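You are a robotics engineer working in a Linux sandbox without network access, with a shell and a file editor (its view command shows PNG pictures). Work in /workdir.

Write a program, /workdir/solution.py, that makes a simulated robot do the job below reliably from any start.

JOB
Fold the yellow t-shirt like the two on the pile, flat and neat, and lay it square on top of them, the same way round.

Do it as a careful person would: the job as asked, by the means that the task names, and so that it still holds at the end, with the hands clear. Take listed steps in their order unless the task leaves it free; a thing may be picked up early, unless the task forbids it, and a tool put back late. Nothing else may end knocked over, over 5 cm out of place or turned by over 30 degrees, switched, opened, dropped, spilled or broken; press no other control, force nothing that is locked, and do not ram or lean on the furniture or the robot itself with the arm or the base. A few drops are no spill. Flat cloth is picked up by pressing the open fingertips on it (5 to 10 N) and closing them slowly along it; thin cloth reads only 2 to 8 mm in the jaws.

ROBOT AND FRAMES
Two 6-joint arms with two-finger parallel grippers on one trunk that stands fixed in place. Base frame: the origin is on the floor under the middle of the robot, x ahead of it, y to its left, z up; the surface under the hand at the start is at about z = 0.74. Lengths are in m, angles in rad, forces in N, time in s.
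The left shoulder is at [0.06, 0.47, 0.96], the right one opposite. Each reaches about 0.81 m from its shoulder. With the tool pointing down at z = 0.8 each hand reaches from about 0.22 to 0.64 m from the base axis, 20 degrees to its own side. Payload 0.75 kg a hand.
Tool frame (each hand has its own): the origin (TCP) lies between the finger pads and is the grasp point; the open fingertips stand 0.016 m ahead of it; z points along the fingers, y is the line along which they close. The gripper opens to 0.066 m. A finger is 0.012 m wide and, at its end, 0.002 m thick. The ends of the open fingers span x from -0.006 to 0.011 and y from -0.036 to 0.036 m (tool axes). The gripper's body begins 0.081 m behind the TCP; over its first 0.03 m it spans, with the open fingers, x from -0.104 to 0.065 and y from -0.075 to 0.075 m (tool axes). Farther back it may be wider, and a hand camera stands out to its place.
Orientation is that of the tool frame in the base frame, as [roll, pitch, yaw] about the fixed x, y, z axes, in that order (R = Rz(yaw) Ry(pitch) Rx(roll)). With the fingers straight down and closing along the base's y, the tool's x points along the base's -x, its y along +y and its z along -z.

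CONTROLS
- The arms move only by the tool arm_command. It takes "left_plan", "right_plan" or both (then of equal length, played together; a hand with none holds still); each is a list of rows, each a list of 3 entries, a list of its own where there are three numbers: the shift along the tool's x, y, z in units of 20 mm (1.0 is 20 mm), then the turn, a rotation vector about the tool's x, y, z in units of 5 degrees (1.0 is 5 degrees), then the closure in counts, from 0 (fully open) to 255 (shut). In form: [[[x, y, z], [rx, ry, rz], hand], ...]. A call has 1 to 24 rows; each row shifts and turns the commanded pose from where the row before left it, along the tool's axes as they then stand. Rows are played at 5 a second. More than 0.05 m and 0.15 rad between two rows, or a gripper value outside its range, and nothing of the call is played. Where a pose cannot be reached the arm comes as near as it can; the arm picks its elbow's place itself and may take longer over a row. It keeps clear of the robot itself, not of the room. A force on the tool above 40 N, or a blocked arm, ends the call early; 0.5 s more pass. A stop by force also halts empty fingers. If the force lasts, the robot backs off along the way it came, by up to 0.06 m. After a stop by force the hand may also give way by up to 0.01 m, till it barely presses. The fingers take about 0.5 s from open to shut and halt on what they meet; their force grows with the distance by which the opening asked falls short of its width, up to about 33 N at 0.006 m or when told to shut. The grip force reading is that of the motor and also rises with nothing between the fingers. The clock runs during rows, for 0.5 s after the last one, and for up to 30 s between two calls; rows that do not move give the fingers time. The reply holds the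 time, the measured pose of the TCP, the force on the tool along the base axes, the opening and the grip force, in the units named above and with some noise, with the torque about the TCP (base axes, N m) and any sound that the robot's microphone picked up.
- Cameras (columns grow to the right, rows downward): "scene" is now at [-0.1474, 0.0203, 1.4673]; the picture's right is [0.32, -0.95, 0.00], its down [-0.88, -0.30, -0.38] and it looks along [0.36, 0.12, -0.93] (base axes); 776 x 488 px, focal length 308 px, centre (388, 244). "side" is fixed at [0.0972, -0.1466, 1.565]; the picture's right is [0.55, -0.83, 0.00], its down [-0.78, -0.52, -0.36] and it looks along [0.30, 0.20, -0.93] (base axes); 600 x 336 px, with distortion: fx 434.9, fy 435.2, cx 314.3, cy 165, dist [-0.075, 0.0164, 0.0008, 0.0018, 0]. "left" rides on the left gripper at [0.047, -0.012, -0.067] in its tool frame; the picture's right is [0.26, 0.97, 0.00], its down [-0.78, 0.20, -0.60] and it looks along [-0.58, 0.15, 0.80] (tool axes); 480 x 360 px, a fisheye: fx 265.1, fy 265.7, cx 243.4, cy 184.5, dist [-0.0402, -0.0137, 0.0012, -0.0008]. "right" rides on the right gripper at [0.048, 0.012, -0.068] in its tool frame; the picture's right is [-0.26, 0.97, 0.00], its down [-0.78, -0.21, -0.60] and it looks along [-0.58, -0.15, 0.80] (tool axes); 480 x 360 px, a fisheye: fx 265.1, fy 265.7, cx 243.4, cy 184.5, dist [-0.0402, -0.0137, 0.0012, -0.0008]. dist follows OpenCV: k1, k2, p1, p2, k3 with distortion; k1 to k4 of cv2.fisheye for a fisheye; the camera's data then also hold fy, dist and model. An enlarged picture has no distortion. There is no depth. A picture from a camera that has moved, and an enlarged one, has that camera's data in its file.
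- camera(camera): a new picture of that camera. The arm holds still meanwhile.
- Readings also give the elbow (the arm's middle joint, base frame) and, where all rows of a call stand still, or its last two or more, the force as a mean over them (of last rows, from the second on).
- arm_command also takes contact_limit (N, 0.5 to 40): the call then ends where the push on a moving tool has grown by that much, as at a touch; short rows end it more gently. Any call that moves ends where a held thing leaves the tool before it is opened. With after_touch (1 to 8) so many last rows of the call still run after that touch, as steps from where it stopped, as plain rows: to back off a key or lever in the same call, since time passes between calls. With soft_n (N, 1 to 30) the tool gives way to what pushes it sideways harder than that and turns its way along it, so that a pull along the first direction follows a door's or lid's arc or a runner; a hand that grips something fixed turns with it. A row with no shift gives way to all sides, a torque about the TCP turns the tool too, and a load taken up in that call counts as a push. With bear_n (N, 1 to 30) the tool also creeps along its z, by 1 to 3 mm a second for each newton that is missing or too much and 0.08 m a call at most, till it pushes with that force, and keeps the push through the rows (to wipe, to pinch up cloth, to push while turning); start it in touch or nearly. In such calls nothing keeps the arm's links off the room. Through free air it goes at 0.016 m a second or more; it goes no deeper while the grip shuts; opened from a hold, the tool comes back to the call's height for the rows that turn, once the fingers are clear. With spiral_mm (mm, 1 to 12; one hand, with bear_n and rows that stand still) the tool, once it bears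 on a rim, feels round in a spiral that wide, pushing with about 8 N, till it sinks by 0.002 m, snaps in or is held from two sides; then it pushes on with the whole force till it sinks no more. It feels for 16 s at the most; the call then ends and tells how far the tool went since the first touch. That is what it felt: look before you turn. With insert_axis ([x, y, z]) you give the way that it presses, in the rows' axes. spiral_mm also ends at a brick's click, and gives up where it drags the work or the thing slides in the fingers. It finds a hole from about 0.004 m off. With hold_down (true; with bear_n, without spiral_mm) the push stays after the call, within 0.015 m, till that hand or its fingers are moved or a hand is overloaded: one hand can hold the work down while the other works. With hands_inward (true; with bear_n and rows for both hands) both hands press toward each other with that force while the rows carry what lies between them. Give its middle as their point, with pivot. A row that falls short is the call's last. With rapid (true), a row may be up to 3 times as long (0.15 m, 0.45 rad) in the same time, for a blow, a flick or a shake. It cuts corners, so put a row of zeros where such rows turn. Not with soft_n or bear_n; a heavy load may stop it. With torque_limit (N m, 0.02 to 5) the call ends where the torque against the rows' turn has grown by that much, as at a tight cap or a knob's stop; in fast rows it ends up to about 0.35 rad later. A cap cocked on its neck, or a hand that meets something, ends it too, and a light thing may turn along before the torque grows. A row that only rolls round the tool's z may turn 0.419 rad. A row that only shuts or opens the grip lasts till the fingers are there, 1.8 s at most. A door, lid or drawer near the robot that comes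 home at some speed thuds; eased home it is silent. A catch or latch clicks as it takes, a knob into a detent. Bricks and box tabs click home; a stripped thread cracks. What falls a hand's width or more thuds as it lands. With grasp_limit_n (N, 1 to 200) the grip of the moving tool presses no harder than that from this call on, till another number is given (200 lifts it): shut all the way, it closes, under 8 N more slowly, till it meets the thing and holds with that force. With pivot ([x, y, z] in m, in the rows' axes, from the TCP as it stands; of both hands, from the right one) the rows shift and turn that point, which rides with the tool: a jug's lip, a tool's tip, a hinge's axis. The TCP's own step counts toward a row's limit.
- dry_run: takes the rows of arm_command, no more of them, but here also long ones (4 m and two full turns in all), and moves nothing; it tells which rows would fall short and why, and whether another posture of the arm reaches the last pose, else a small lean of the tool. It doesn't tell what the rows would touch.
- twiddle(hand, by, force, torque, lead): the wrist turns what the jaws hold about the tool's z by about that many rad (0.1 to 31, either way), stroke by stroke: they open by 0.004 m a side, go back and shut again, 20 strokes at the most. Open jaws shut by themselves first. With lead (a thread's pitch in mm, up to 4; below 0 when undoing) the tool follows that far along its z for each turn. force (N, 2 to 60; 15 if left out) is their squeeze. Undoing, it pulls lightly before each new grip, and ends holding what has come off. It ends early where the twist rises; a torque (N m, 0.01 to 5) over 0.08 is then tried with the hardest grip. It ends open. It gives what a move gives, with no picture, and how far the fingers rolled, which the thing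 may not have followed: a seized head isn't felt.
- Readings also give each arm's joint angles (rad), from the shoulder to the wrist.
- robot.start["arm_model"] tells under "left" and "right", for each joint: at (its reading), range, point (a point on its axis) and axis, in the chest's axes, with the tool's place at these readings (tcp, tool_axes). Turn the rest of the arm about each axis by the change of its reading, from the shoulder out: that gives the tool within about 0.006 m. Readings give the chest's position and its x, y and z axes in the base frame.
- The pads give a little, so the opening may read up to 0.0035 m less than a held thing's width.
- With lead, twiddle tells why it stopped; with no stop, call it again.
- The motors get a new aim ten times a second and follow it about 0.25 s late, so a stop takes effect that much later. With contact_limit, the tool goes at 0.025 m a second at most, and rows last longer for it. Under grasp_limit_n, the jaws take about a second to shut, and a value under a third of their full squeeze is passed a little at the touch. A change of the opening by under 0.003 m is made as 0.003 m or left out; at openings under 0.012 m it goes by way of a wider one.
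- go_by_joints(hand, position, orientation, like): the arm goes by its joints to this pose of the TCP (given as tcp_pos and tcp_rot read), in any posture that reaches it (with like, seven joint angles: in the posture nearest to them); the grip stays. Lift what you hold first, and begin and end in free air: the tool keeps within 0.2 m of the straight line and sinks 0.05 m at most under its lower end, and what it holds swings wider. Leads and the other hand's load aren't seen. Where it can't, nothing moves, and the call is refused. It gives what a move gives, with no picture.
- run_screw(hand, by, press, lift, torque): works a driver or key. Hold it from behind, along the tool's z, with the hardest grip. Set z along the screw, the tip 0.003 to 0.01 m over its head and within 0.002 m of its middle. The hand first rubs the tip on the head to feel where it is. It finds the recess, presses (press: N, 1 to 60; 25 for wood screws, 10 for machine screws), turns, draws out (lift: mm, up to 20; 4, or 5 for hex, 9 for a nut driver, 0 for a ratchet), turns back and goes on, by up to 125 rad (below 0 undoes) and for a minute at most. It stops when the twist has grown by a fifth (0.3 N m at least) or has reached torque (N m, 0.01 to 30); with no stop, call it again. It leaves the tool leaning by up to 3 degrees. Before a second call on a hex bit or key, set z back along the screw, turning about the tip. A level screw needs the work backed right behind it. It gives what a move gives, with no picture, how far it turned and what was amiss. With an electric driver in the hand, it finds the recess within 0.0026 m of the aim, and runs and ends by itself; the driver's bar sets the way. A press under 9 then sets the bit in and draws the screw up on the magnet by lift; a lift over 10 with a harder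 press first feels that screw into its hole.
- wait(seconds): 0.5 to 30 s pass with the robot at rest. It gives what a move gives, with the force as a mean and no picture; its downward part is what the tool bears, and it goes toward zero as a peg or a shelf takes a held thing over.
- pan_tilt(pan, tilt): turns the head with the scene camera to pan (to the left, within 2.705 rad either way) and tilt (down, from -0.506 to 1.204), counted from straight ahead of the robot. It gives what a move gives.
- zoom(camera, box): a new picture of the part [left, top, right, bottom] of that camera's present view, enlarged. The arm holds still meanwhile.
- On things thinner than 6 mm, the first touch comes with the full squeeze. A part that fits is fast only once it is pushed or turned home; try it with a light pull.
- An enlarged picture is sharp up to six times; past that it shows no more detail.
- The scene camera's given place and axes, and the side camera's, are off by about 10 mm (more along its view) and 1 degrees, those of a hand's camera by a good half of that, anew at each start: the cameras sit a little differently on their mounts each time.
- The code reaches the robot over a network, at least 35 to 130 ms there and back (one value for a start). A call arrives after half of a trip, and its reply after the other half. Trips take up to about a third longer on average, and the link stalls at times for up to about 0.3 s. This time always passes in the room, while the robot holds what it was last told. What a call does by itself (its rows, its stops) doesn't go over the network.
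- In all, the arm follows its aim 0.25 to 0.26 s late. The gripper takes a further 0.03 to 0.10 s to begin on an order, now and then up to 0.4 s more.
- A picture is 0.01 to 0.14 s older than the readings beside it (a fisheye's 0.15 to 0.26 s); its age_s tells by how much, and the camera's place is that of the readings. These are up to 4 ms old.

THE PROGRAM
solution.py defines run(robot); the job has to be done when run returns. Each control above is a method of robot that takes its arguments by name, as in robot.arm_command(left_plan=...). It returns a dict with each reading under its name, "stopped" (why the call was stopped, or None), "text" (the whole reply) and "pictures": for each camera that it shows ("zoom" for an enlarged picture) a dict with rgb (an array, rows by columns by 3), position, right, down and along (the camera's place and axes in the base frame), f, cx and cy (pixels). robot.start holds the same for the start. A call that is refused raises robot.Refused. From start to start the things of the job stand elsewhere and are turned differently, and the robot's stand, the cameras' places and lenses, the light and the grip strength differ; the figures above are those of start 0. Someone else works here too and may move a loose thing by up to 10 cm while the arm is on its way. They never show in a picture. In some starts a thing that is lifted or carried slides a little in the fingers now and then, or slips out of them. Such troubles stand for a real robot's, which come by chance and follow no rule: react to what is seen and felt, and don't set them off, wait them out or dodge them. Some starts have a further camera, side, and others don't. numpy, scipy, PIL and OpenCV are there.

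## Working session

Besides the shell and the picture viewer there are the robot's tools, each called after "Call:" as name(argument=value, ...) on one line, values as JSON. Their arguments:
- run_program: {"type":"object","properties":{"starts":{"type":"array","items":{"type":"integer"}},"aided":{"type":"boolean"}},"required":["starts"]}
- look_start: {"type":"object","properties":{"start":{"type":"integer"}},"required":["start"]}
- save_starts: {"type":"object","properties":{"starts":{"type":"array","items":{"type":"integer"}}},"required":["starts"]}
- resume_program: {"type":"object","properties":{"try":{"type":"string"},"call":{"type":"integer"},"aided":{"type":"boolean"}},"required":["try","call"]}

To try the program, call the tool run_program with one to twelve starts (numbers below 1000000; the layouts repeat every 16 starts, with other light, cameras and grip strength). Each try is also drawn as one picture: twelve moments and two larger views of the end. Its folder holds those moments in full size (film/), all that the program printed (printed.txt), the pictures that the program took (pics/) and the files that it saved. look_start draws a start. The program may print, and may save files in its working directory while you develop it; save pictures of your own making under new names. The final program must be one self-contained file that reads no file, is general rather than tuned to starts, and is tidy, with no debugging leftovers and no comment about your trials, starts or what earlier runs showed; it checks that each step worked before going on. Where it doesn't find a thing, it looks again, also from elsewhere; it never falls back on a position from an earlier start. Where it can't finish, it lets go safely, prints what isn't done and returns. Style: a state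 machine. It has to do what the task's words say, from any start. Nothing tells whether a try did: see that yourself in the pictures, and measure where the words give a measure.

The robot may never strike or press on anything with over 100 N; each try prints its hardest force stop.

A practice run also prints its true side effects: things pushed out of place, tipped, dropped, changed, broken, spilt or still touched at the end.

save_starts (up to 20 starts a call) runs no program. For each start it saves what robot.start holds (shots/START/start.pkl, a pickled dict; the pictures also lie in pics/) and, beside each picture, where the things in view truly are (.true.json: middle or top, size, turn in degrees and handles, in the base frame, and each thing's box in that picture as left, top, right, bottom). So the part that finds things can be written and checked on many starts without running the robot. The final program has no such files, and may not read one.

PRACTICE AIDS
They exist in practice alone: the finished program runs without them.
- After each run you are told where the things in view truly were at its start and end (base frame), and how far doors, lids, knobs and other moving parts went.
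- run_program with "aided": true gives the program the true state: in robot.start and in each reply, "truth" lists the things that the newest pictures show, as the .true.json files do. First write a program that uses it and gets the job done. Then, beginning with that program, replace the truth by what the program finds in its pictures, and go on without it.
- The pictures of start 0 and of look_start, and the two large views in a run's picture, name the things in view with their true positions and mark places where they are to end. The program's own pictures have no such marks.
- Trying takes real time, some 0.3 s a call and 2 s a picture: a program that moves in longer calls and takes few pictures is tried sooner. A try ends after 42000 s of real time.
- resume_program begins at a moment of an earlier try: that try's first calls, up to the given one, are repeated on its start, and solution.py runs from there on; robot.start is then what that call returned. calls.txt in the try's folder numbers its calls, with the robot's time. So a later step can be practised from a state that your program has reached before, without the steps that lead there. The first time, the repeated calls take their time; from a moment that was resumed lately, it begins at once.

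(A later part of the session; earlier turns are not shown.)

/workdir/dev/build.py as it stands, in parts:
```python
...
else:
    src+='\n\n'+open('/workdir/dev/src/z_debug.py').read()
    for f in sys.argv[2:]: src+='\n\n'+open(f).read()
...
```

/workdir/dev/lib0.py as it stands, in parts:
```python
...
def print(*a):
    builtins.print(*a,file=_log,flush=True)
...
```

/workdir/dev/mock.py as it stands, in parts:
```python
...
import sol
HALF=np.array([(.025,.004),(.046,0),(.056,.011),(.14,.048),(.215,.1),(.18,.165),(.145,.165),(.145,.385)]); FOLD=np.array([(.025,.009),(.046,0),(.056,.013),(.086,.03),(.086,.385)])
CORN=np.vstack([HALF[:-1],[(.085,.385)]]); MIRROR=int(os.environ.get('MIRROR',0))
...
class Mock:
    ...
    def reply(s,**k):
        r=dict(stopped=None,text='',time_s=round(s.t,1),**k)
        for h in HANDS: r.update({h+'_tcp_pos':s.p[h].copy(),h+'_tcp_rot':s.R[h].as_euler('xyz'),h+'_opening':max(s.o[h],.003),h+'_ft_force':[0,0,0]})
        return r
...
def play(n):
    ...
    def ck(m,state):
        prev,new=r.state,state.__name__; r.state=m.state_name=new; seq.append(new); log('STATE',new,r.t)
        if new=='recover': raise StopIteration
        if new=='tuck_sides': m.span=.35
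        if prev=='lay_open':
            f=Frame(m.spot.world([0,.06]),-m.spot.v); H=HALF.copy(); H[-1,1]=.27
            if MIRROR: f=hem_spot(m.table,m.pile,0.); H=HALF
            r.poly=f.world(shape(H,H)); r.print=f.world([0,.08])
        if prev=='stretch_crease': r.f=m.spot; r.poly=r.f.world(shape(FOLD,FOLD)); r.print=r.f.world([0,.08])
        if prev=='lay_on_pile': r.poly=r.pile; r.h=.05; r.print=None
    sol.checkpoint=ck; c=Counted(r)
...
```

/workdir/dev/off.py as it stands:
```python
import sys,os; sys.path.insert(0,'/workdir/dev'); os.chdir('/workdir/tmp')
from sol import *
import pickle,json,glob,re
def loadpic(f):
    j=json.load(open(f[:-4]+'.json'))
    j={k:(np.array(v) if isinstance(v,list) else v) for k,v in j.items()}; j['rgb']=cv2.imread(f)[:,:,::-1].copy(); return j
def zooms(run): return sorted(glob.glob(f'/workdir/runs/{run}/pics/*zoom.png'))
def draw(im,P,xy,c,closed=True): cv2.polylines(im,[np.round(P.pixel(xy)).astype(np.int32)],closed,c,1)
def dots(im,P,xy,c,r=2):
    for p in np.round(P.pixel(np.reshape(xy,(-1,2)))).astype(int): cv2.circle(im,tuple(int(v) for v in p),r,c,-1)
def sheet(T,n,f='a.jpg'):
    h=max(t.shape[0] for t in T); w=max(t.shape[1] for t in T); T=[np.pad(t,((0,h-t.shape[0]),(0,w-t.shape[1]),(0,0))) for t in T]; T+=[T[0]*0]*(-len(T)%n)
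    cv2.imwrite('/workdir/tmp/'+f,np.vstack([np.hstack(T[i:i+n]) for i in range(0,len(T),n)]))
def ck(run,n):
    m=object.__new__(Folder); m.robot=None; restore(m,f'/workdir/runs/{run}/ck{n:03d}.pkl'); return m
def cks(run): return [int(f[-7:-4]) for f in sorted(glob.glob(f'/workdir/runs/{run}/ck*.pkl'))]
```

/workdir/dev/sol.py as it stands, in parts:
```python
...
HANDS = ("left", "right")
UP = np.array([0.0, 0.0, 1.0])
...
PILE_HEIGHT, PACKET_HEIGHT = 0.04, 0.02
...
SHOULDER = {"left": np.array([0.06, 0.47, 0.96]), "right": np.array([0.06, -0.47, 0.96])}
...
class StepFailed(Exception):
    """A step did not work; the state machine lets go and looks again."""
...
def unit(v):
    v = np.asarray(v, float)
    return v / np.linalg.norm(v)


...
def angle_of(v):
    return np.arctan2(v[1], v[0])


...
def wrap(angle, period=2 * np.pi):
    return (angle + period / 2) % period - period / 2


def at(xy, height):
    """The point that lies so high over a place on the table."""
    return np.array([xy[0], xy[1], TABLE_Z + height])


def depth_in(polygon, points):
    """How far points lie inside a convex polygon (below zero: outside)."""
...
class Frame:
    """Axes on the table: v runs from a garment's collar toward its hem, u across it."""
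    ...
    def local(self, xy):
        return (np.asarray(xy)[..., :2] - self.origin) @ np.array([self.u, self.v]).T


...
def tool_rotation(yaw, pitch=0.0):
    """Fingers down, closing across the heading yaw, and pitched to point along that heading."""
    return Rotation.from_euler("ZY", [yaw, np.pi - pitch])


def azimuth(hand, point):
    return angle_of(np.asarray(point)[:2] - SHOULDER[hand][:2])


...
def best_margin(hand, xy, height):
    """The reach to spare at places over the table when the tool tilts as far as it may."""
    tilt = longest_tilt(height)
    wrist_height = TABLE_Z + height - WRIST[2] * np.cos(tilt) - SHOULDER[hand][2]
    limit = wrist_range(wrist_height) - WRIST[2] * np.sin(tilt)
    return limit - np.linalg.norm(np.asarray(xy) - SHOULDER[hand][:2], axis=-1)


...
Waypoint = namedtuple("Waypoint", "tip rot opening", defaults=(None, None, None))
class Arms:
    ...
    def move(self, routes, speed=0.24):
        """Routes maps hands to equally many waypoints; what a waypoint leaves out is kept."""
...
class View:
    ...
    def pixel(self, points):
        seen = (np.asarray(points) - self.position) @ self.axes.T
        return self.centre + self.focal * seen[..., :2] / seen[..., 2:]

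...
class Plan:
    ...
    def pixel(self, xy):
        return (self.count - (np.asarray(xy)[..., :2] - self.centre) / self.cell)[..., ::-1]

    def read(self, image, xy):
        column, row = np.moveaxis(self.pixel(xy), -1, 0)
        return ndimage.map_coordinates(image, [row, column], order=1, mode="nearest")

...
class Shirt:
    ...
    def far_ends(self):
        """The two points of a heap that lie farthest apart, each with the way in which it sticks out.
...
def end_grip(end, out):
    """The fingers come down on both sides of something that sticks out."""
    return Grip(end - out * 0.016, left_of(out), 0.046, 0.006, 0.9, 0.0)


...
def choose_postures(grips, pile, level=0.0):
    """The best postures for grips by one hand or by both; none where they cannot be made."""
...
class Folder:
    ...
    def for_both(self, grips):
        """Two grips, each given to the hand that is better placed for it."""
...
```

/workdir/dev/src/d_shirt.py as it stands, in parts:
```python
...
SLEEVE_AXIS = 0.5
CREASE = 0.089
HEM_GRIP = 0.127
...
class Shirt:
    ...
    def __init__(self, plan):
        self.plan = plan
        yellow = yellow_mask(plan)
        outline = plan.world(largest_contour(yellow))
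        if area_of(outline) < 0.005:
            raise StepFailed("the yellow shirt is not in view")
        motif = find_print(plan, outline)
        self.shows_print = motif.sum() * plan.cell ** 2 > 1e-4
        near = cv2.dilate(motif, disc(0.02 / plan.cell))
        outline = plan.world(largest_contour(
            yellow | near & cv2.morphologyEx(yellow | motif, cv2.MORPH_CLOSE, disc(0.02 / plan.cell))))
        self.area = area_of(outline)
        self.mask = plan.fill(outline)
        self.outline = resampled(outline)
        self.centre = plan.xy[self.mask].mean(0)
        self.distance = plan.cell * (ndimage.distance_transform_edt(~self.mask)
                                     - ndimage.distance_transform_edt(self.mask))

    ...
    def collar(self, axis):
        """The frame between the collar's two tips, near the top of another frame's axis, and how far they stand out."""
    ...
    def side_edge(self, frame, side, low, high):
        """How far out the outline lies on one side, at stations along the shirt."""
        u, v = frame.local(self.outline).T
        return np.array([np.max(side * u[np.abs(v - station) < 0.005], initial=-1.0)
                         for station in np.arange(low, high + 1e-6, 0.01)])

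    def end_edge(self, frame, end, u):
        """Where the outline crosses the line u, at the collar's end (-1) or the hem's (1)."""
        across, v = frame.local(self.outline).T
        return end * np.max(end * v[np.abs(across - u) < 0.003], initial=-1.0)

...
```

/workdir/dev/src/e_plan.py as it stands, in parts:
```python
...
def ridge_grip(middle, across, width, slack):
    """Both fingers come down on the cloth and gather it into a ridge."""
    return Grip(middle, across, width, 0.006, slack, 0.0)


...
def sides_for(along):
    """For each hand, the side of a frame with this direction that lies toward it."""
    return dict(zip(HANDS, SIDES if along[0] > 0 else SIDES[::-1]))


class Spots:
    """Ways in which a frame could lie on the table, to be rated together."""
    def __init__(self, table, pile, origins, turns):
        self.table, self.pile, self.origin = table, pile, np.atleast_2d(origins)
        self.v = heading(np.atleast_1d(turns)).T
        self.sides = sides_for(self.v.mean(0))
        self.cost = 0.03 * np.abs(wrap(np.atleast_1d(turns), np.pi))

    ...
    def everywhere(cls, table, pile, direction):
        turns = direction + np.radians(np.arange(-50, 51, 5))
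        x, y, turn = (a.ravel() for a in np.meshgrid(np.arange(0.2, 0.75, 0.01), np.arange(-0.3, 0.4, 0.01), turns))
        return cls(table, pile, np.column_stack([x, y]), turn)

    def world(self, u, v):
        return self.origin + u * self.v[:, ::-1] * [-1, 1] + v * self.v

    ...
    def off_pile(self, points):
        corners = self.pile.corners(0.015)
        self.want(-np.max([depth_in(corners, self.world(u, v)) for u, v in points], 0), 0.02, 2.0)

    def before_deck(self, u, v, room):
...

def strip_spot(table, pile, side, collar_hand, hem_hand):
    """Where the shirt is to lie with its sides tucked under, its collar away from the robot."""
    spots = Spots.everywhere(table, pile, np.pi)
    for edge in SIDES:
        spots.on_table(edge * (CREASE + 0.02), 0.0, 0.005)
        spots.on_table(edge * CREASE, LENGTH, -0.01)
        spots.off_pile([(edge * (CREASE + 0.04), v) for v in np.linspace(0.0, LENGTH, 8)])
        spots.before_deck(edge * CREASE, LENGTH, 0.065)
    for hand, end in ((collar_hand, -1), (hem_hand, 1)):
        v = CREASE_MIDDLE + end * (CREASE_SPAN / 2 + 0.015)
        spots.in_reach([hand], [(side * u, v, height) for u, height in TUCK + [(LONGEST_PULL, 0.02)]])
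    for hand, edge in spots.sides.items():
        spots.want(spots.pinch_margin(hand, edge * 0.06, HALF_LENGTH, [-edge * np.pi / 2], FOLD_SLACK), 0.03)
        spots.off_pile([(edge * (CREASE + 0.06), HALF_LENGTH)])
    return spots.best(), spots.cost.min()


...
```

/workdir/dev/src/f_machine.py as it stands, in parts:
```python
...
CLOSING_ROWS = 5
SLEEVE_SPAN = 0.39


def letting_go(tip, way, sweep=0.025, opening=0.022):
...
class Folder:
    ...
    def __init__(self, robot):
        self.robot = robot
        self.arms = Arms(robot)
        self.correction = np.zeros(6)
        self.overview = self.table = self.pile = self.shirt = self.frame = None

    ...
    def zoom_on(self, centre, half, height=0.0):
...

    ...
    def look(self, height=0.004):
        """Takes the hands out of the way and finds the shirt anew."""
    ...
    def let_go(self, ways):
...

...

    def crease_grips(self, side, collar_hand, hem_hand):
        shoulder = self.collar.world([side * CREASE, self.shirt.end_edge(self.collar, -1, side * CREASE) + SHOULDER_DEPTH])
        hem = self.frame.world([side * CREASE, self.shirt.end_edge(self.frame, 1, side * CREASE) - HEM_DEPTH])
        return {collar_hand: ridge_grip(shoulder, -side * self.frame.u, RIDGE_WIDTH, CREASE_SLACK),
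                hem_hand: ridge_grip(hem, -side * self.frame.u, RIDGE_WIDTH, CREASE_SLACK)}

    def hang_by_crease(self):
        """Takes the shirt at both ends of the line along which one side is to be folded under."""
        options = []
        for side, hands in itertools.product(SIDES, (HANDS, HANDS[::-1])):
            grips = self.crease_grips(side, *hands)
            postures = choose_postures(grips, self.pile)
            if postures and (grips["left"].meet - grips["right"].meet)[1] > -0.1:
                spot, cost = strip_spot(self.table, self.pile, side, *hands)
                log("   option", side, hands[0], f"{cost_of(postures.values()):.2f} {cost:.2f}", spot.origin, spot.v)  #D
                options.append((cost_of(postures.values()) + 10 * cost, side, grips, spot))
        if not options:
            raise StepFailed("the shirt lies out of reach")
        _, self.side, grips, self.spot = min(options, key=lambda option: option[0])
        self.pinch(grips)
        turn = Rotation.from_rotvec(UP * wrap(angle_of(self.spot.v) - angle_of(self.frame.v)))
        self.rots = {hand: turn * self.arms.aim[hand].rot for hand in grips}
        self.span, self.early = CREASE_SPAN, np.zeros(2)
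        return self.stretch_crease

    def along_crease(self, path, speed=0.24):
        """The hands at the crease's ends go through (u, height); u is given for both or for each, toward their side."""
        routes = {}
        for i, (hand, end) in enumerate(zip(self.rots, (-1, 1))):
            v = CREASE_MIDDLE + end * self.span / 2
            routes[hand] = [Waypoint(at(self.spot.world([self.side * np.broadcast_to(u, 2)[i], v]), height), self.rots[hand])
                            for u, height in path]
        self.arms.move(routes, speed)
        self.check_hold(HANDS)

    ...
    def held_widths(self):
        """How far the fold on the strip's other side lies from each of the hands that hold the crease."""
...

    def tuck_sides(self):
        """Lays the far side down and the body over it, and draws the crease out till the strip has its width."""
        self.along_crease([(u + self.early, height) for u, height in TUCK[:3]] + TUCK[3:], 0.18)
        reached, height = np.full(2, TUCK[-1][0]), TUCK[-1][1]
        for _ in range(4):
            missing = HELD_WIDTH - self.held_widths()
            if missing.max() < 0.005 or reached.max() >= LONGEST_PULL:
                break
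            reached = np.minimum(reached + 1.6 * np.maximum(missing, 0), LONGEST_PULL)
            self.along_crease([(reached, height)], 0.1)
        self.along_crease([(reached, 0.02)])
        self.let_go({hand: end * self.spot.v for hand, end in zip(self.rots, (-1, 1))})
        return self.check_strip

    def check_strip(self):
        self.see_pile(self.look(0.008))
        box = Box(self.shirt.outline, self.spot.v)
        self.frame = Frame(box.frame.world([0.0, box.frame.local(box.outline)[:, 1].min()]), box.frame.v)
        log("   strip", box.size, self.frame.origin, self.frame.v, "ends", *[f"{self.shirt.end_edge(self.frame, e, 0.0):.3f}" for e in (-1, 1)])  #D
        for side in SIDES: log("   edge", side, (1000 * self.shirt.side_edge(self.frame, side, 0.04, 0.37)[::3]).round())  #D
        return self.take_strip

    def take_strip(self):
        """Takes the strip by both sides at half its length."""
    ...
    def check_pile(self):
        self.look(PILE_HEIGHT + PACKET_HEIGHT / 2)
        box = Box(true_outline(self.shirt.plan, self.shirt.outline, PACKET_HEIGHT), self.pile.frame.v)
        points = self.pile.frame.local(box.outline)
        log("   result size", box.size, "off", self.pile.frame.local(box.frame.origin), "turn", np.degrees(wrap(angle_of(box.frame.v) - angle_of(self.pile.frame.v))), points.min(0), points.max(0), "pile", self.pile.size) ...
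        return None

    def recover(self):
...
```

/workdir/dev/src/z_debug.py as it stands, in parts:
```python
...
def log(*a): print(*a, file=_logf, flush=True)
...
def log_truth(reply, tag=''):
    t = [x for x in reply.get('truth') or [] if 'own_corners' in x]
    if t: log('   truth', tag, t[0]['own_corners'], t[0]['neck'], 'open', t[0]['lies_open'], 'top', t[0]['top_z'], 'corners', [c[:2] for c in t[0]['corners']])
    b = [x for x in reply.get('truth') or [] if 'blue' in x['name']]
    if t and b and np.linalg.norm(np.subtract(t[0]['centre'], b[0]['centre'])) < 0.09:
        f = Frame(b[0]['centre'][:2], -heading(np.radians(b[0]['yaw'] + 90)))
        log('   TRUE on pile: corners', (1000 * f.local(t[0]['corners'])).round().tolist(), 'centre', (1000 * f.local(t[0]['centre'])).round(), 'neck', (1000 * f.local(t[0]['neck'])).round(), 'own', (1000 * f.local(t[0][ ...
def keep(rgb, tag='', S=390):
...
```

View /workdir/tmp/a.jpg

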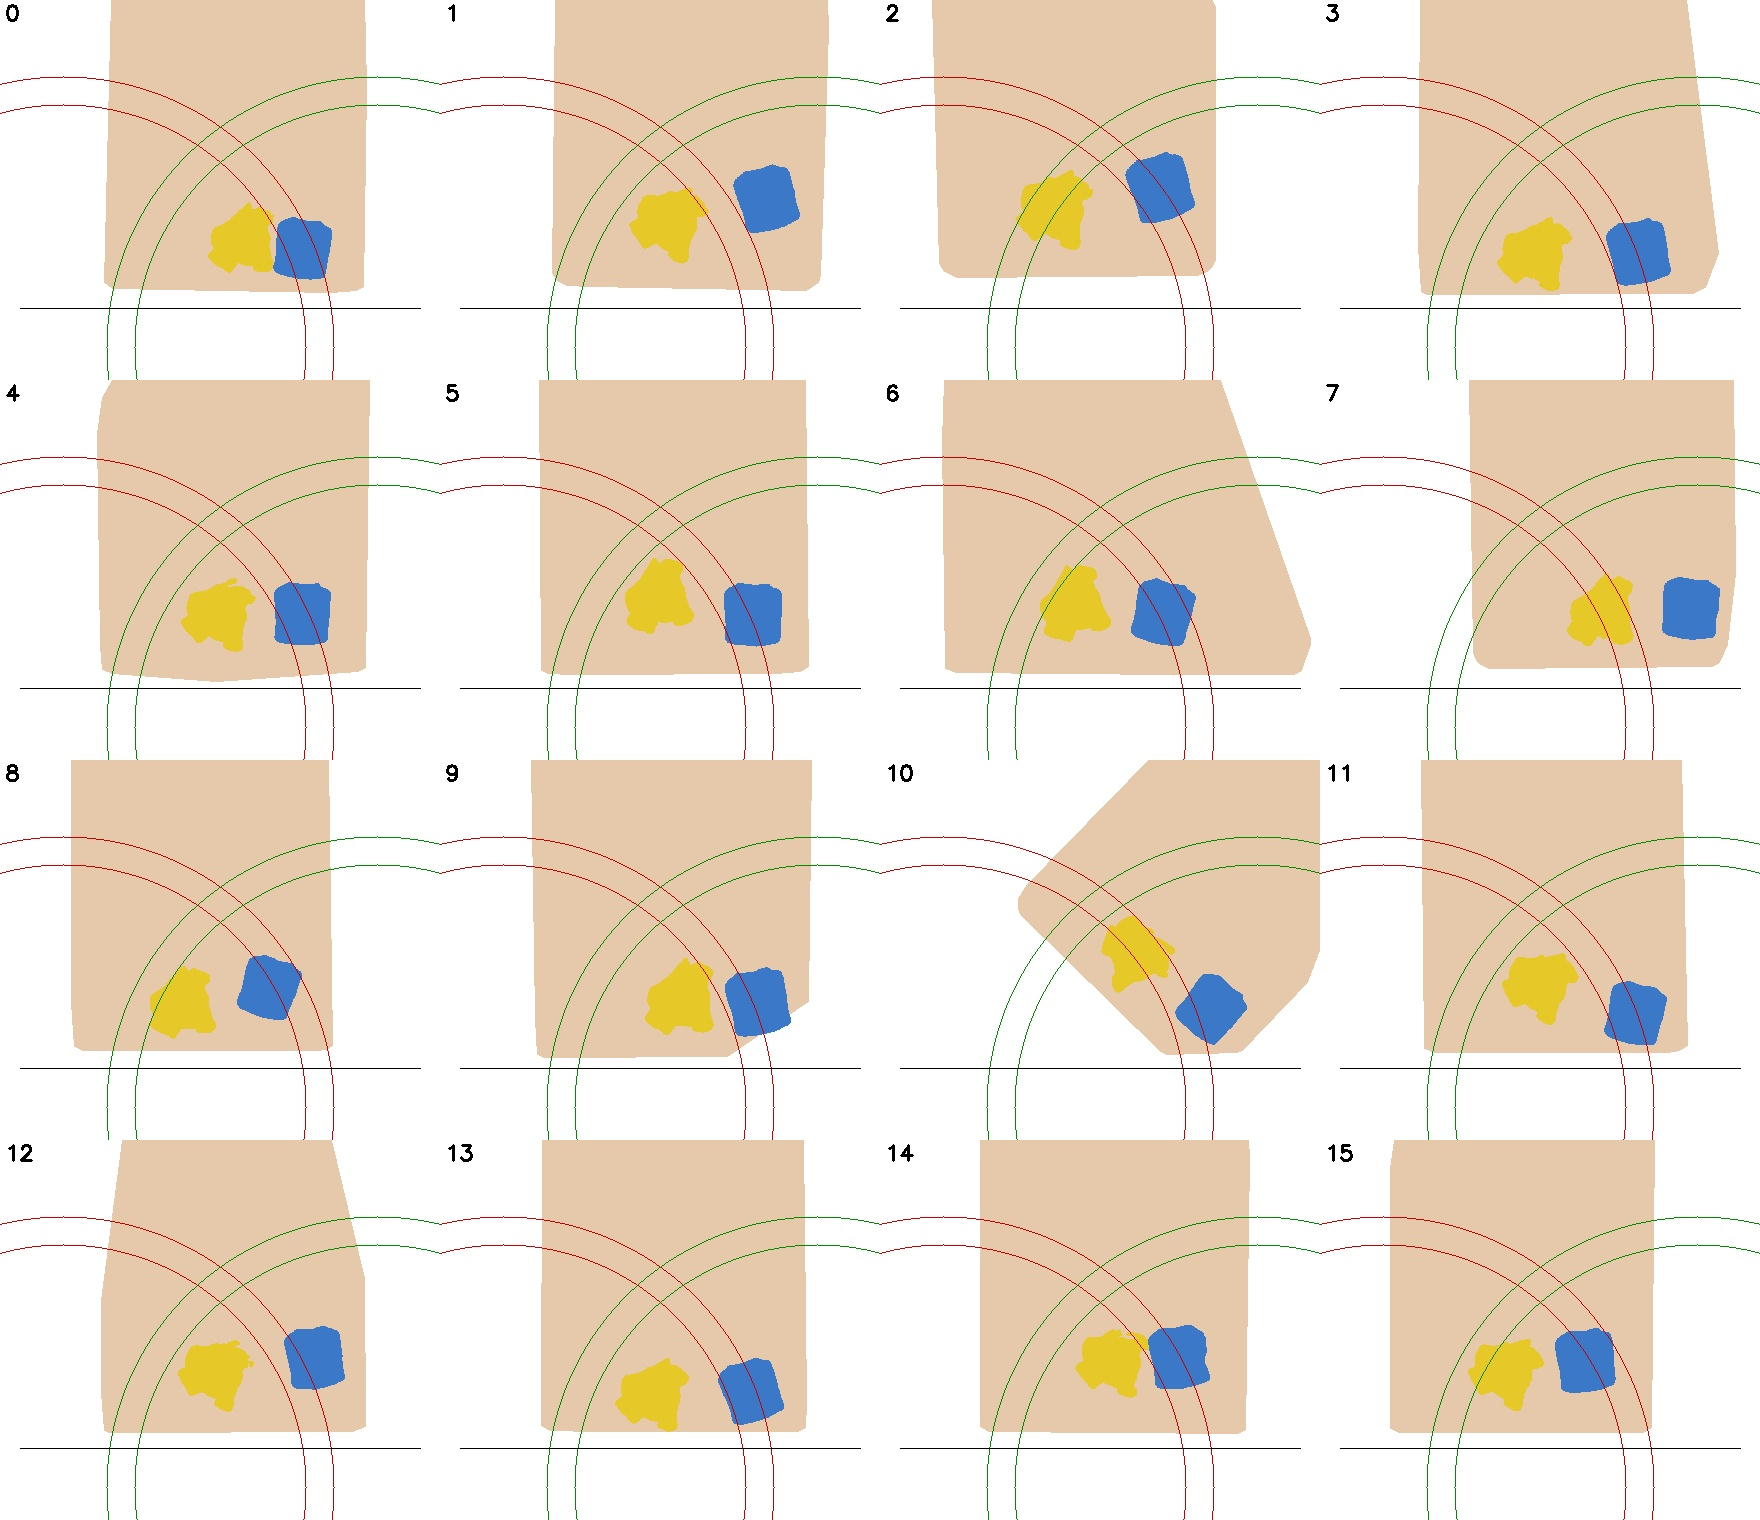

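```bash
cd /workdir; head -32 runs/019_start30/log.txt | cut -c1-330; echo; sed -n 8,22p runs/019_start32/log.txt | cut -c1-330; cat > tmp/h.py <<'E'
import sys; sys.path.insert(0,'/workdir/dev')
from off import *
T=[]
for r,n in (('019_start30',12),('019_start32',12),('019_start41',12),('019_start29',12)):
    m=ck(r,n); P=m.shirt.plan; im=cv2.resize(P.rgb[:,:,::-1],None,fx=1.6,fy=1.6)
    px=lambda xy:tuple(int(v) for v in P.pixel(xy)*1.6)
    g=m.for_both([end_grip(*e) for e in m.shirt.far_ends()]); ch=choose_postures(g,m.pile)
    for h,p in ch.items():
        y=p.rot.apply([0,1,0])[:2]
        for s in (-1,1): cv2.circle(im,px(p.place+s*y*.023),4,(0,0,255),-1)
        cv2.circle(im,px(g[h].meet),3,(255,0,0),-1); cv2.line(im,px(p.place),px(p.place-p.rot.apply(UP)[:2]*.1),(0,0,0),1)
    T.append(im)
sheet(T,4)
E
python3 tmp/h.py
```

```text
STATE survey call=0 t=0.0 real=0
  . t=4.0 real=8 n=10 l:[0.24  0.499 1.009] lag[ 0 -1 -1] F[ 0 -2  1] o=0.0 r:[ 0.241 -0.501  1.01 ] lag[ 1 -1  0] F[1 1 2] o=0.0
  . t=7.0 real=16 n=11 l:[0.518 0.142 0.86 ] lag[-2  2  0] F[-10   4   1] o=0.0 r:[ 0.515 -0.081  0.862] lag[-5 -1  2] F[-10  -6   1] o=0.0
  . t=8.1 real=19 n=2 l:[0.461 0.158 0.853] lag[ 1 -2 -7] F[10 -5 -4] o=0.0 r:[ 0.459 -0.099  0.851] lag[-1  1 -9] F[11  7 -3] o=0.0
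   camera 4 [ 0.002 -0.001 -0.006  0.001  0.009 -0.009 -0.     0.001  0.    -0.001] cost 0.7 worst 1.0 mm
STATE assess call=8 t=8.1 real=20
  . t=11.1 real=26 n=11 l:[0.24  0.497 1.005] lag[ 0 -3 -5] F[ 0  0 -4] o=31.9 r:[ 0.239 -0.498  1.004] lag[-1  2 -6] F[ 0  0 -5] o=31.9
   truth look [[0.341, -0.05, 0.742], [0.401, -0.119, 0.755], [0.471, -0.138, 0.753], [0.413, 0.062, 0.741]] [0.532, -0.095, 0.755] open 0.23 top 0.8 corners [[0.323, -0.105], [0.479, -0.141], [0.535, -0.069], [0.41, 0.075]]
   hem 0.45 area 0.030 print False frame [0.441 0.263] [-0.169 -0.986]
   upper 0.35
STATE open_heap call=12 t=11.1 real=30
   pinch left meet [0.406 0.054] place [0.4   0.055] cost 0.22 fingers [-0.012 -0.295 -0.955] y [ 0.999 -0.042  0.   ] right meet [ 0.493 -0.134] place [ 0.499 -0.134] cost 1.89 fingers [ 0.009  0.099 -0.995] y [-0.996  0.086  0.   ]
  . t=14.6 real=36 n=12 l:[0.399 0.055 0.788] lag[-1  0  3] F[-7  7  2] o=46.0 r:[ 0.498 -0.133  0.79 ] lag[-1  1  5] F[-4 -4  2] o=46.0
  . t=15.9 real=64 n=3 l:[0.401 0.053 0.744] lag[ 0 -2  6] F[-7  8  6] o=46.0 r:[ 0.501 -0.131  0.745] lag[2 4 7] F[1 2 5] o=46.0
  . t=18.4 real=157 n=9 l:[0.404 0.055 0.758] lag[ -4   1 -12] F[ 4 -4 -7] o=2.9 r:[ 0.491 -0.134  0.757] lag[ -3   0 -13] F[12  9 -6] o=2.4
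STATE spread call=16 t=18.4 real=157
   spot [0.53 0.13] [1. 0.]
  . t=19.9 real=196 n=3 l:[0.403 0.056 0.857] lag[ -4   2 -13] F[ 1 -1 -7] o=2.9 r:[ 0.49  -0.134  0.853] lag[ -4   1 -17] F[ 1  2 -6] o=2.4
  . t=21.9 real=249 n=7 l:[0.281 0.247 1.04 ] lag[ 1 -3  0] F[ 6 -4  3] o=2.9 r:[0.277 0.011 1.026] lag[ -3   1 -14] F[ 1  5 -4] o=2.4
  . t=22.7 real=265 n=1 l:[0.278 0.249 1.074] lag[-2 -1 -6] F[ 1 -2 -6] o=2.9 r:[0.277 0.01  1.079] lag[-3  0 -1] F[ -5 -11  -5] o=2.4
  . t=23.5 real=282 n=1 l:[0.279 0.261 1.081] lag[-1 -4  1] F[ 6 -7  3] o=2.9 r:[ 0.278 -0.001  1.071] lag[-2  4 -9] F[ 8 18  6] o=2.4
  . t=24.3 real=298 n=1 l:[0.278 0.273 1.081] lag[-2 -7  1] F[  6 -11   3] o=2.9 r:[ 0.274 -0.012  1.072] lag[-6  8 -8] F[ 7 20  5] o=2.4
  . t=25.1 real=313 n=1 l:[0.275 0.282 1.082] lag[ -5 -13   2] F[  6 -14   3] o=2.9 r:[ 0.268 -0.022  1.073] lag[-12  13  -7] F[ 9 24  5] o=2.4
  . t=26.4 real=342 n=3 l:[0.327 0.212 1.1  ] lag[-3  2  0] F[-6  4 -7] o=2.9 r:[0.328 0.048 1.1  ] lag[-2 -2  0] F[ -8 -14  -7] o=2.2
  . t=30.9 real=429 n=19 l:[0.291 0.209 1.16 ] lag[ 1 -1 -1] F[ 7 -6  6] o=2.9 r:[0.289 0.053 0.967] lag[ -1   3 -12] F[ 8 18  2] o=2.2
  . t=32.1 real=452 n=3 l:[0.28  0.249 1.081] lag[ 0 -1  1] F[ 6 -4  4] o=2.9 r:[0.278 0.013 1.065] lag[ -2   3 -15] F[ 1  4 -5] o=2.2
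  . t=32.9 real=467 n=1 l:[0.28  0.261 1.081] lag[ 0 -4  1] F[ 6 -7  3] o=2.9 r:[ 0.279 -0.001  1.07 ] lag[ -1   4 -10] F[ 8 16  6] o=2.2
  . t=33.7 real=481 n=1 l:[0.278 0.273 1.081] lag[-2 -7  1] F[  7 -10   4] o=2.9 r:[ 0.274 -0.012  1.071] lag[-6  8 -9] F[ 7 20  6] o=2.4
  . t=34.5 real=496 n=1 l:[0.275 0.281 1.081] lag[ -5 -14   1] F[  6 -15   3] o=2.9 r:[ 0.268 -0.022  1.071] lag[-12  13  -9] F[ 6 24  3] o=2.4
  . t=35.9 real=520 n=3 l:[0.328 0.212 1.1  ] lag[-2  2  0] F[-6  5 -7] o=2.9 r:[0.328 0.049 1.1  ] lag[-2 -1  0] F[-10 -14  -9] o=2.2
  . t=40.3 real=596 n=19 l:[0.291 0.208 0.978] lag[ 1 -2 -1] F[ 6 -6  1] o=2.9 r:[0.29  0.054 1.153] lag[ 0  4 -8] F[ 8 16  8] o=2.4
  . t=41.5 real=620 n=3 l:[0.28  0.249 1.075] lag[ 0 -1 -5] F[ 1 -1 -5] o=2.9 r:[0.279 0.013 1.07 ] lag[ -1   3 -10] F[ 9 18  7] o=2.2

   truth look [[0.282, -0.093, 0.742], [0.359, -0.142, 0.755], [0.434, -0.143, 0.752], [0.322, 0.035, 0.741]] [0.479, -0.083, 0.755] open 0.24 top 0.799 corners [[0.315, 0.047], [0.279, -0.149], [0.435, -0.154], [0.474, -0.058]]
   hem 0.42 area 0.030 print False frame [0.289 0.228] [ 0.136 -0.991]
   upper 0.32
STATE open_heap call=12 t=11.9 real=31
   pinch left meet [0.326 0.025] place [0.32  0.022] cost 0.10 fingers [ 0.117 -0.271 -0.955] y [0.918 0.397 0.   ] right meet [ 0.445 -0.142] place [ 0.451 -0.143] cost 0.51 fingers [ 0.025  0.097 -0.995] y [-0.968  0.251  0.   ]
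  . t=15.7 real=38 n=12 l:[0.32  0.025 0.786] lag[0 3 1] F[-4  7  2] o=45.8 r:[ 0.45  -0.145  0.789] lag[-1 -2  4] F[-6 -5  3] o=45.8
  . t=17.1 real=67 n=3 l:[0.322 0.022 0.742] lag[2 1 4] F[-4  8  7] o=45.8 r:[ 0.452 -0.143  0.744] lag[ 0 -1  6] F[-6 -4  8] o=46.2
  . t=20.0 real=169 n=9 l:[0.325 0.025 0.759] lag[ -1   3 -11] F[ 3 -6 -7] o=3.8 r:[ 0.445 -0.141  0.761] lag[-1 -1 -9] F[10  7 -6] o=2.4
STATE spread call=16 t=20.0 real=169
   spot [0.53 0.13] [1. 0.]
  . t=21.5 real=210 n=3 l:[0.324 0.026 0.855] lag[ -2   3 -15] F[ 0 -1 -7] o=3.8 r:[ 0.443 -0.141  0.857] lag[ -3  -1 -13] F[ 1  1 -6] o=2.4
  . t=23.4 real=259 n=6 l:[0.282 0.249 1.038] lag[ 2 -1 -2] F[ 5 -4  2] o=3.8 r:[0.278 0.011 1.025] lag[ -2   1 -15] F[ 1  2 -5] o=2.4
  . t=24.3 real=276 n=1 l:[0.279 0.249 1.074] lag[-1 -1 -6] F[-1  1 -5] o=3.8 r:[0.277 0.011 1.079] lag[-3  1 -1] F[ -6 -11  -6] o=2.4
  . t=25.1 real=293 n=1 l:[0.281 0.262 1.079] lag[ 1 -3 -1] F[ 6 -6  2] o=3.8 r:[0.278 0.    1.071] lag[-2  5 -9] F[ 8 15  7] o=2.4
  . t=26.0 real=312 n=1 l:[0.28  0.275 1.08 ] lag[ 0 -5  0] F[ 5 -8  3] o=3.8 r:[ 0.276 -0.013  1.072] lag[-4  7 -8] F[ 7 17  5] o=2.4
```

View /workdir/tmp/a.jpg

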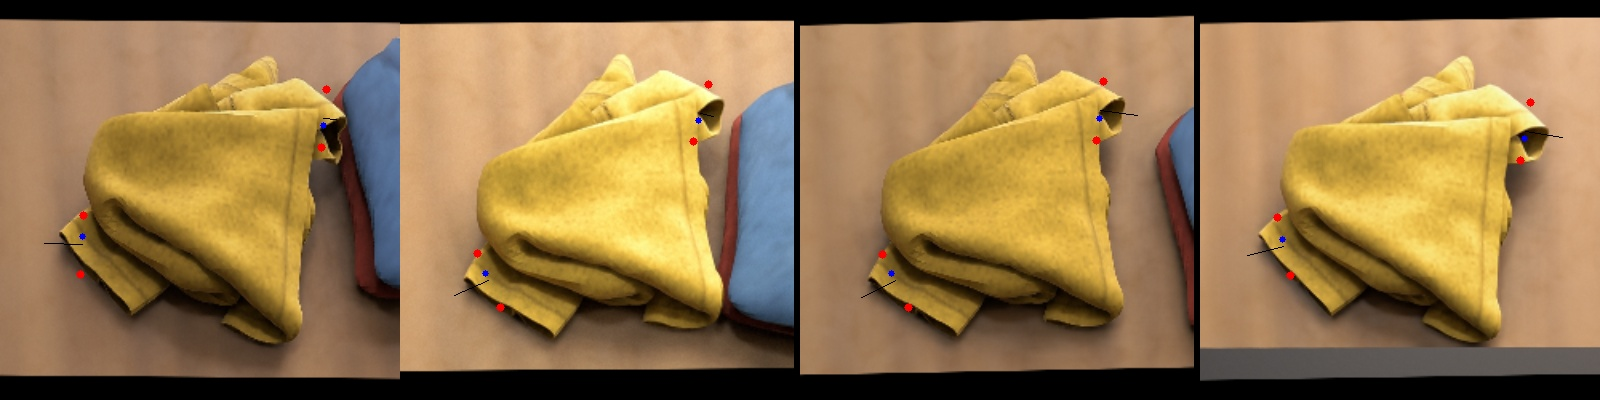

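```bash
cd /workdir; cp -r dev/src dev/src_019
python3 - <<'E'
import re
p='dev/src/f_machine.py'; s=open(p).read()
a=s.index('    def crease_grips'); b=s.index('    def hang_by_crease')
s=s[:a]+'''    def crease_grips(self, side, collar_hand, hem_hand):
        grips = {}
        for hand, frame, end, u, depth in zip((collar_hand, hem_hand), (self.collar, self.frame), (-1, 1), CREASES, CREASE_DEPTHS):
            place = frame.world([side * u, self.shirt.end_edge(frame, end, side * u) - end * depth])
            grips[hand] = ridge_grip(place, -side * frame.u, RIDGE_WIDTH, CREASE_SLACK)
        return grips

'''+s[b:]
a=s.index('    def tuck_sides'); b=s.index('    def check_strip')
s=s[:a]+'''    def tuck_sides(self):
        """Lays the far side down, the body over it, and the held side under the body."""
        self.along_crease([(np.add(u, self.early), np.add(height, self.higher)) for u, height in TUCK[:4]] + TUCK[4:], 0.18)
        self.held_widths()  #D
        self.let_go({hand: unit(end * self.spot.v + OUTWARD * self.side * self.spot.u) for hand, end in zip(self.rots, (-1, 1))})
        return self.check_strip

'''+s[b:]
s=s.replace('''            routes[hand] = [Waypoint(at(self.spot.world([self.side * np.broadcast_to(u, 2)[i], v]), height), self.rots[hand])
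                            for u, height in path]''','''            routes[hand] = [Waypoint(at(self.spot.world([self.side * np.broadcast_to(u, 2)[i], v]), np.broadcast_to(height, 2)[i]), self.rots[hand])
                            for u, height in path]''')
s=s.replace("self.span, self.early = CREASE_SPAN, np.zeros(2)","self.span, self.early, self.higher = CREASE_SPAN, np.array(EARLY), np.array(HIGHER)")
s=s.replace('''  #D
        return self.take_strip
''','''  #D
        c = self.shirt.collar(self.frame); log("   strip collar", c.score, self.frame.local(c.frame.origin), "print", self.frame.local(self.shirt.print_centre))  #D
        return self.take_strip if laying_margin(self.pile.frame) > 0 else self.fetch_pile

    def push_pile(self, box, shift):
        """Slides the pile along its own cross axis with the open fingertips of the nearer hand, low on its side."""
        way = unit(shift)
        face = box.frame.origin - way * (self.pile.size[0] / 2 + 0.004)
        hand = min(HANDS, key=lambda hand: np.linalg.norm(box.frame.origin - SHOULDER[hand][:2]))
        yaw = azimuth(hand, face) + wrap(angle_of(way) - azimuth(hand, face))
        start, end = face - 0.05 * way, face + shift
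        self.arms.move({hand: [Waypoint(at(start, 0.2), tool_rotation((yaw + azimuth(hand, face)) / 2, PUSHING_PITCH), 0.06),
                               Waypoint(at(start, 0.11), tool_rotation(yaw, PUSHING_PITCH)), Waypoint(at(start, 0.02))]})
        self.arms.move({hand: [Waypoint(at(place, 0.007)) for place in (start + 0.01 * way, end, end)]}, 0.08)
        keep(self.zoom_on(box.frame.origin + shift, 0.2, 0.03).rgb, "pushed")  #D
        self.arms.move({hand: [Waypoint(at(end - 0.04 * way, 0.025)), Waypoint(at(end - 0.05 * way, 0.11)),
                               Waypoint(at(end - 0.05 * way, 0.2), tool_rotation((yaw + azimuth(hand, face)) / 2, PUSHING_PITCH))]})

    def fetch_pile(self):
        """Slides the pile to where both hands reach over it."""
        self.home = self.home or self.pile.frame
        self.push_pile(self.pile, fetching_shift(self.table, self.pile))
        return self.check_strip

    def return_pile(self):
        """Slides the pile back to where it stood."""
        frame = self.pile.frame
        self.push_pile(self.pile, frame.u * frame.local(self.home.origin)[0])
        self.home = None
        self.look(PILE_HEIGHT + PACKET_HEIGHT / 2)
        return None
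''')
s=s.replace("self.overview = self.table = self.pile = self.shirt = self.frame = None","self.overview = self.table = self.pile = self.shirt = self.frame = self.home = None")
s=s.replace('''points.min(0), points.max(0), "pile", self.pile.size)  #D
        return None''','''points.min(0), points.max(0), "pile", self.pile.size)  #D
        log_packet(self)  #D
        return self.return_pile if self.home else None''')
s=s.replace("SLEEVE_SPAN = 0.39\n","SLEEVE_SPAN = 0.39\nPUSHING_PITCH = 0.5\n")
open(p,'w').write(s)

p='dev/src/d_shirt.py'; s=open(p).read()
s=s.replace("CREASE = 0.089","CREASE = 0.08")
s=s.replace("        near = cv2.dilate(motif","        self.print_centre = plan.xy[motif > 0].mean(0) if self.shows_print else np.zeros(2)\n        near = cv2.dilate(motif")
open(p,'w').write(s)

p='dev/src/e_plan.py'; s=open(p).read()
s=s.replace('''        corners = self.pile.corners(0.015)
''','''        corners = self.pile.corners(0.015)
        corners = cv2.convexHull(np.float32(np.vstack([corners, corners + self.pile_shift])))[:, 0]
''')
s=s.replace("        self.cost = 0.03 *","        self.pile_shift = np.zeros(2)\n        self.cost = 0.03 *")
s=s.replace('''def strip_spot(''','''def laying_margin(frame):
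    """The reach that the hands have to spare when they lay the shirt on a pile with this frame."""
    return min(best_margin(hand, frame.world([side * 0.06, v]), PILE_HEIGHT + height) - 0.004
               for hand, side in sides_for(frame.v).items() for v, height in STACK)


def fetching_shift(table, pile):
    """The shortest slide along the pile's cross axis that brings it well within the reach of both hands."""
    if laying_margin(pile.frame) > 0:
        return np.zeros(2)
    for way in sorted(np.arange(-0.3, 0.3, 0.005), key=abs):
        shift = way * pile.frame.u
        if laying_margin(Frame(pile.frame.origin + shift, pile.frame.v)) > 0.015 and depth_in(table, pile.corners() + shift).min() > -0.02:
            return shift
    raise StepFailed("the pile cannot be brought within the reach of both hands")


def strip_spot(''')
s=s.replace('''    spots = Spots.everywhere(table, pile, np.pi)
    for edge''','''    spots = Spots.everywhere(table, pile, np.pi)
    spots.pile_shift = fetching_shift(table, pile)
    for edge''')
s=s.replace("TUCK + [(LONGEST_PULL, 0.02)]","TUCK")
open(p,'w').write(s)

p='dev/src/z_debug.py'; s=open(p).read()
s+='''
def log_packet(m):
    f = m.pile.frame; S = m.shirt
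    log("   packet edges L", (1000 * S.side_edge(f, -1, -0.07, 0.07)[::2]).round(), "R", (1000 * S.side_edge(f, 1, -0.07, 0.07)[::2]).round(), "ends", [[round(1000 * S.end_edge(f, e, u)) for u in (-.06, 0, .06)] for e in (-1, 1)], "print", (1000 * f.local(S.print_centre)).round())
'''
s=s.replace("t = [x for x in reply.get('truth') or [] if 'own_corners' in x]\n","t = [x for x in reply.get('truth') or [] if 'own_corners' in x]\n    if 'PILES' in globals(): log('   piles', [(x['name'][:8], x['centre'], x.get('yaw')) for x in reply.get('truth') or [] if 'own_corners' not in x])\n")
open(p,'w').write(s)
E
cat > dev/x_par.py <<'E'
STUDY=False; HALF_LENGTH=.197; CREASE_DEPTHS=(.028,.018); TAUT=.014; SIDE_DEPTH=.024; FOLD_WIDTH=.05; RIDGE_WIDTH=.042
CREASE_SPAN=.325; CREASE_MIDDLE=.208; CREASES=(.072,.08); EARLY=(0.,0.); HIGHER=(0.,0.); OUTWARD=0.
LAY_OPEN=[(-0.3,0.31),(-0.23,0.25),(0.05,0.125),(0.03,0.085),(-0.035,0.02)]
TUCK=[(0.043,0.34),(0.038,0.30),(-0.105,0.18),(-0.07,0.135),(0.015,0.05),(0.05,0.032),(0.068,0.02)]
STACK=[(-0.115,0.225),(-0.115,0.175),(-0.088,0.148),(0.042,0.05),(0.072,0.028)]
CREASE_SLACK=.5; FOLD_SLACK=.3
E
python3 - <<'E'
p='/workdir/dev/mock.py'; s=open(p).read()
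s=s.replace("        if prev=='lay_on_pile':","        if prev=='fetch_pile': r.pile=r.pile+fetching_shift(m.table,m.pile); print('  shift',fetching_shift(m.table,m.pile))\n        if prev=='lay_on_pile':")
s=s.replace("(.086,.03),(.086,.385)","(.074,.03),(.08,.385)")
open(p,'w').write(s)
E
python3 dev/build.py lib dev/x_par.py; rm -f tmp/log.txt; python3 dev/mock.py $(seq 0 15); grep FAILED tmp/log.txt
```

```text
0 t=74 reach 0.0000 gap 0.011 assess hang_b stretc tuck_s check_ take_s lay_on check_ {} [0.65 0.12] [-1.  0.]
  shift [-0.027  0.096]
1 t=97 reach 0.0001 gap 0.005 assess hang_b stretc tuck_s check_ fetch_ check_ take_s lay_on check_ return {('pile', 'fetch_pile', 'right'): np.float64(0.012), ('pile', 'return_pile', 'right'): np.float64(0.011)} [0.65 0.12] [-1.  0.]
2 t=77 reach 0.0000 gap 0.011 assess hang_b stretc tuck_s check_ take_s lay_on check_ {} [0.67 0.14] [-1.  0.]
3 t=73 reach 0.0000 gap 0.013 assess hang_b stretc tuck_s check_ take_s lay_on check_ {} [0.65 0.12] [-1.  0.]
4 t=73 reach 0.0000 gap 0.012 assess hang_b stretc tuck_s check_ take_s lay_on check_ {('pile', 'open_heap', 'right'): np.float64(0.004)} [0.65 0.12] [-1.  0.]
  shift [0.001 0.035]
5 t=95 reach 0.0001 gap 0.012 assess hang_b stretc tuck_s check_ fetch_ check_ take_s lay_on check_ return {('pile', 'fetch_pile', 'right'): np.float64(0.001)} [0.65 0.12] [-1.  0.]
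6 t=74 reach 0.0000 gap 0.012 assess hang_b stretc tuck_s check_ take_s lay_on check_ {} [0.65 0.12] [-1.  0.]
7 t=44 reach 0.0006 gap 0.029 assess hang_b stretc tuck_s recove {} [ 0.65 -0.06] [-0.87  0.5 ]
8 t=74 reach 0.0000 gap 0.013 assess hang_b stretc tuck_s check_ take_s lay_on check_ {} [0.65 0.12] [-1.  0.]
9 t=74 reach 0.0002 gap 0.012 assess hang_b stretc tuck_s check_ take_s lay_on check_ {('pile', 'open_heap', 'right'): np.float64(0.004)} [0.65 0.12] [-1.  0.]
10 t=12 reach 0.0482 gap 0.081  {} [0. 0.] [1. 0.]
  shift [0.01  0.044]
11 t=95 reach 0.0002 gap 0.012 assess hang_b stretc tuck_s check_ fetch_ check_ take_s lay_on check_ return {('pile', 'fetch_pile', 'right'): np.float64(0.01), ('pile', 'return_pile', 'right'): np.float64(0.005)} [0.65 0.12] [-1.  0.]
12 t=32 reach 0.0041 gap 0.012 assess hang_b recove {} [0. 0.] [1. 0.]
13 t=73 reach 0.0001 gap 0.013 assess hang_b stretc tuck_s check_ take_s lay_on check_ {} [0.65 0.12] [-1.  0.]
14 t=73 reach 0.0001 gap 0.008 assess hang_b stretc tuck_s check_ take_s lay_on check_ {('pile', 'open_heap', 'right'): np.float64(0.012)} [0.65 0.12] [-1.  0.]
15 t=73 reach 0.0000 gap 0.013 assess hang_b stretc tuck_s check_ take_s lay_on check_ {('pile', 'open_heap', 'right'): np.float64(0.004)} [0.65 0.13] [-1.  0.]
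   FAILED the right hand cannot reach [0.656 0.017 0.76 ]
   FAILED the shirt lies out of reach
   FAILED the pile cannot be brought within the reach of both hands
```

```bash
cd /workdir; awk '/=== 7$/,/=== 8$/' tmp/log.txt | grep -v "^  \. " | cut -c1-260;  awk '/=== 12$/,/=== 13$/' tmp/log.txt | grep -v "^  \. " | cut -c1-260
```

```text
=== 7
STATE survey 0
   camera 4 [ 0.001 -0.001 -0.002  0.     0.     0.    -0.     0.001 -0.    -0.001] cost 0.2 worst 0.3 mm
STATE assess 6.6000000000000005
   hem 0.43 area 0.030 print False frame [0.335 0.113] [ 0.08  -0.997]
   upper 0.33
STATE open_heap 9.8
   pinch left meet [ 0.345 -0.102] place [ 0.339 -0.105] cost 0.03 fingers [ 0.187 -0.342 -0.921] y [0.877 0.48  0.   ] right meet [ 0.47  -0.255] place [ 0.475 -0.256] cost 0.34 fingers [ 0.049  0.291 -0.955] y [-0.986  0.165 -0.   ]
STATE spread 17.0
   spot [ 0.53 -0.16] [0.996 0.087]
STATE lay_open 24.800000000000004
STATE assess 30.000000000000004
   hem 0.96 area 0.083 print True frame [ 0.703 -0.144] [-0.996 -0.087]
   collar 0.0074 at [0.    0.114] [-0.996 -0.087]
STATE hang_by_crease 33.2
   option -1 right 1.07 0.42 [ 0.65 -0.06] [-0.866  0.5  ]
   pinch right meet [ 0.539 -0.087] place [ 0.539 -0.093] cost 0.18 fingers [ 0.294  0.026 -0.955] y [-0.087  0.996 -0.   ] left meet [ 0.331 -0.097] place [ 0.329 -0.102] cost 0.89 fingers [ 0.46  -0.136 -0.878] y [0.284 0.959 0.   ]
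STATE stretch_crease 40.400000000000006
   span 0.32499999999999973 asked 0.325
STATE tuck_sides 44.400000000000006
   FAILED the right hand cannot reach [0.656 0.017 0.76 ]
STATE recover 44.400000000000006
=== 8
=== 12
STATE survey 0
   camera 4 [ 0.002  0.    -0.002 -0.     0.    -0.    -0.     0.001 -0.    -0.001] cost 0.2 worst 0.2 mm
STATE assess 6.6000000000000005
   hem 0.48 area 0.028 print False frame [0.447 0.323] [-0.315 -0.949]
   upper 0.34
STATE open_heap 9.4
   pinch left meet [0.394 0.109] place [0.388 0.109] cost 0.26 fingers [ 0.024 -0.295 -0.955] y [ 0.997  0.082 -0.   ] right meet [ 0.431 -0.081] place [ 0.437 -0.083] cost 0.18 fingers [ 0.104  0.277 -0.955] y [-0.936  0.352  0.   ]
STATE spread 16.0
   spot [0.53 0.12] [1. 0.]
STATE lay_open 23.800000000000004
STATE assess 29.000000000000004
   hem 0.96 area 0.082 print True frame [0.704 0.119] [-1.     0.001]
   collar 0.0072 at [-0.     0.116] [-1.     0.001]
STATE hang_by_crease 32.00000000000001
   FAILED the pile cannot be brought within the reach of both hands
STATE recover 32.00000000000001
=== 13
```

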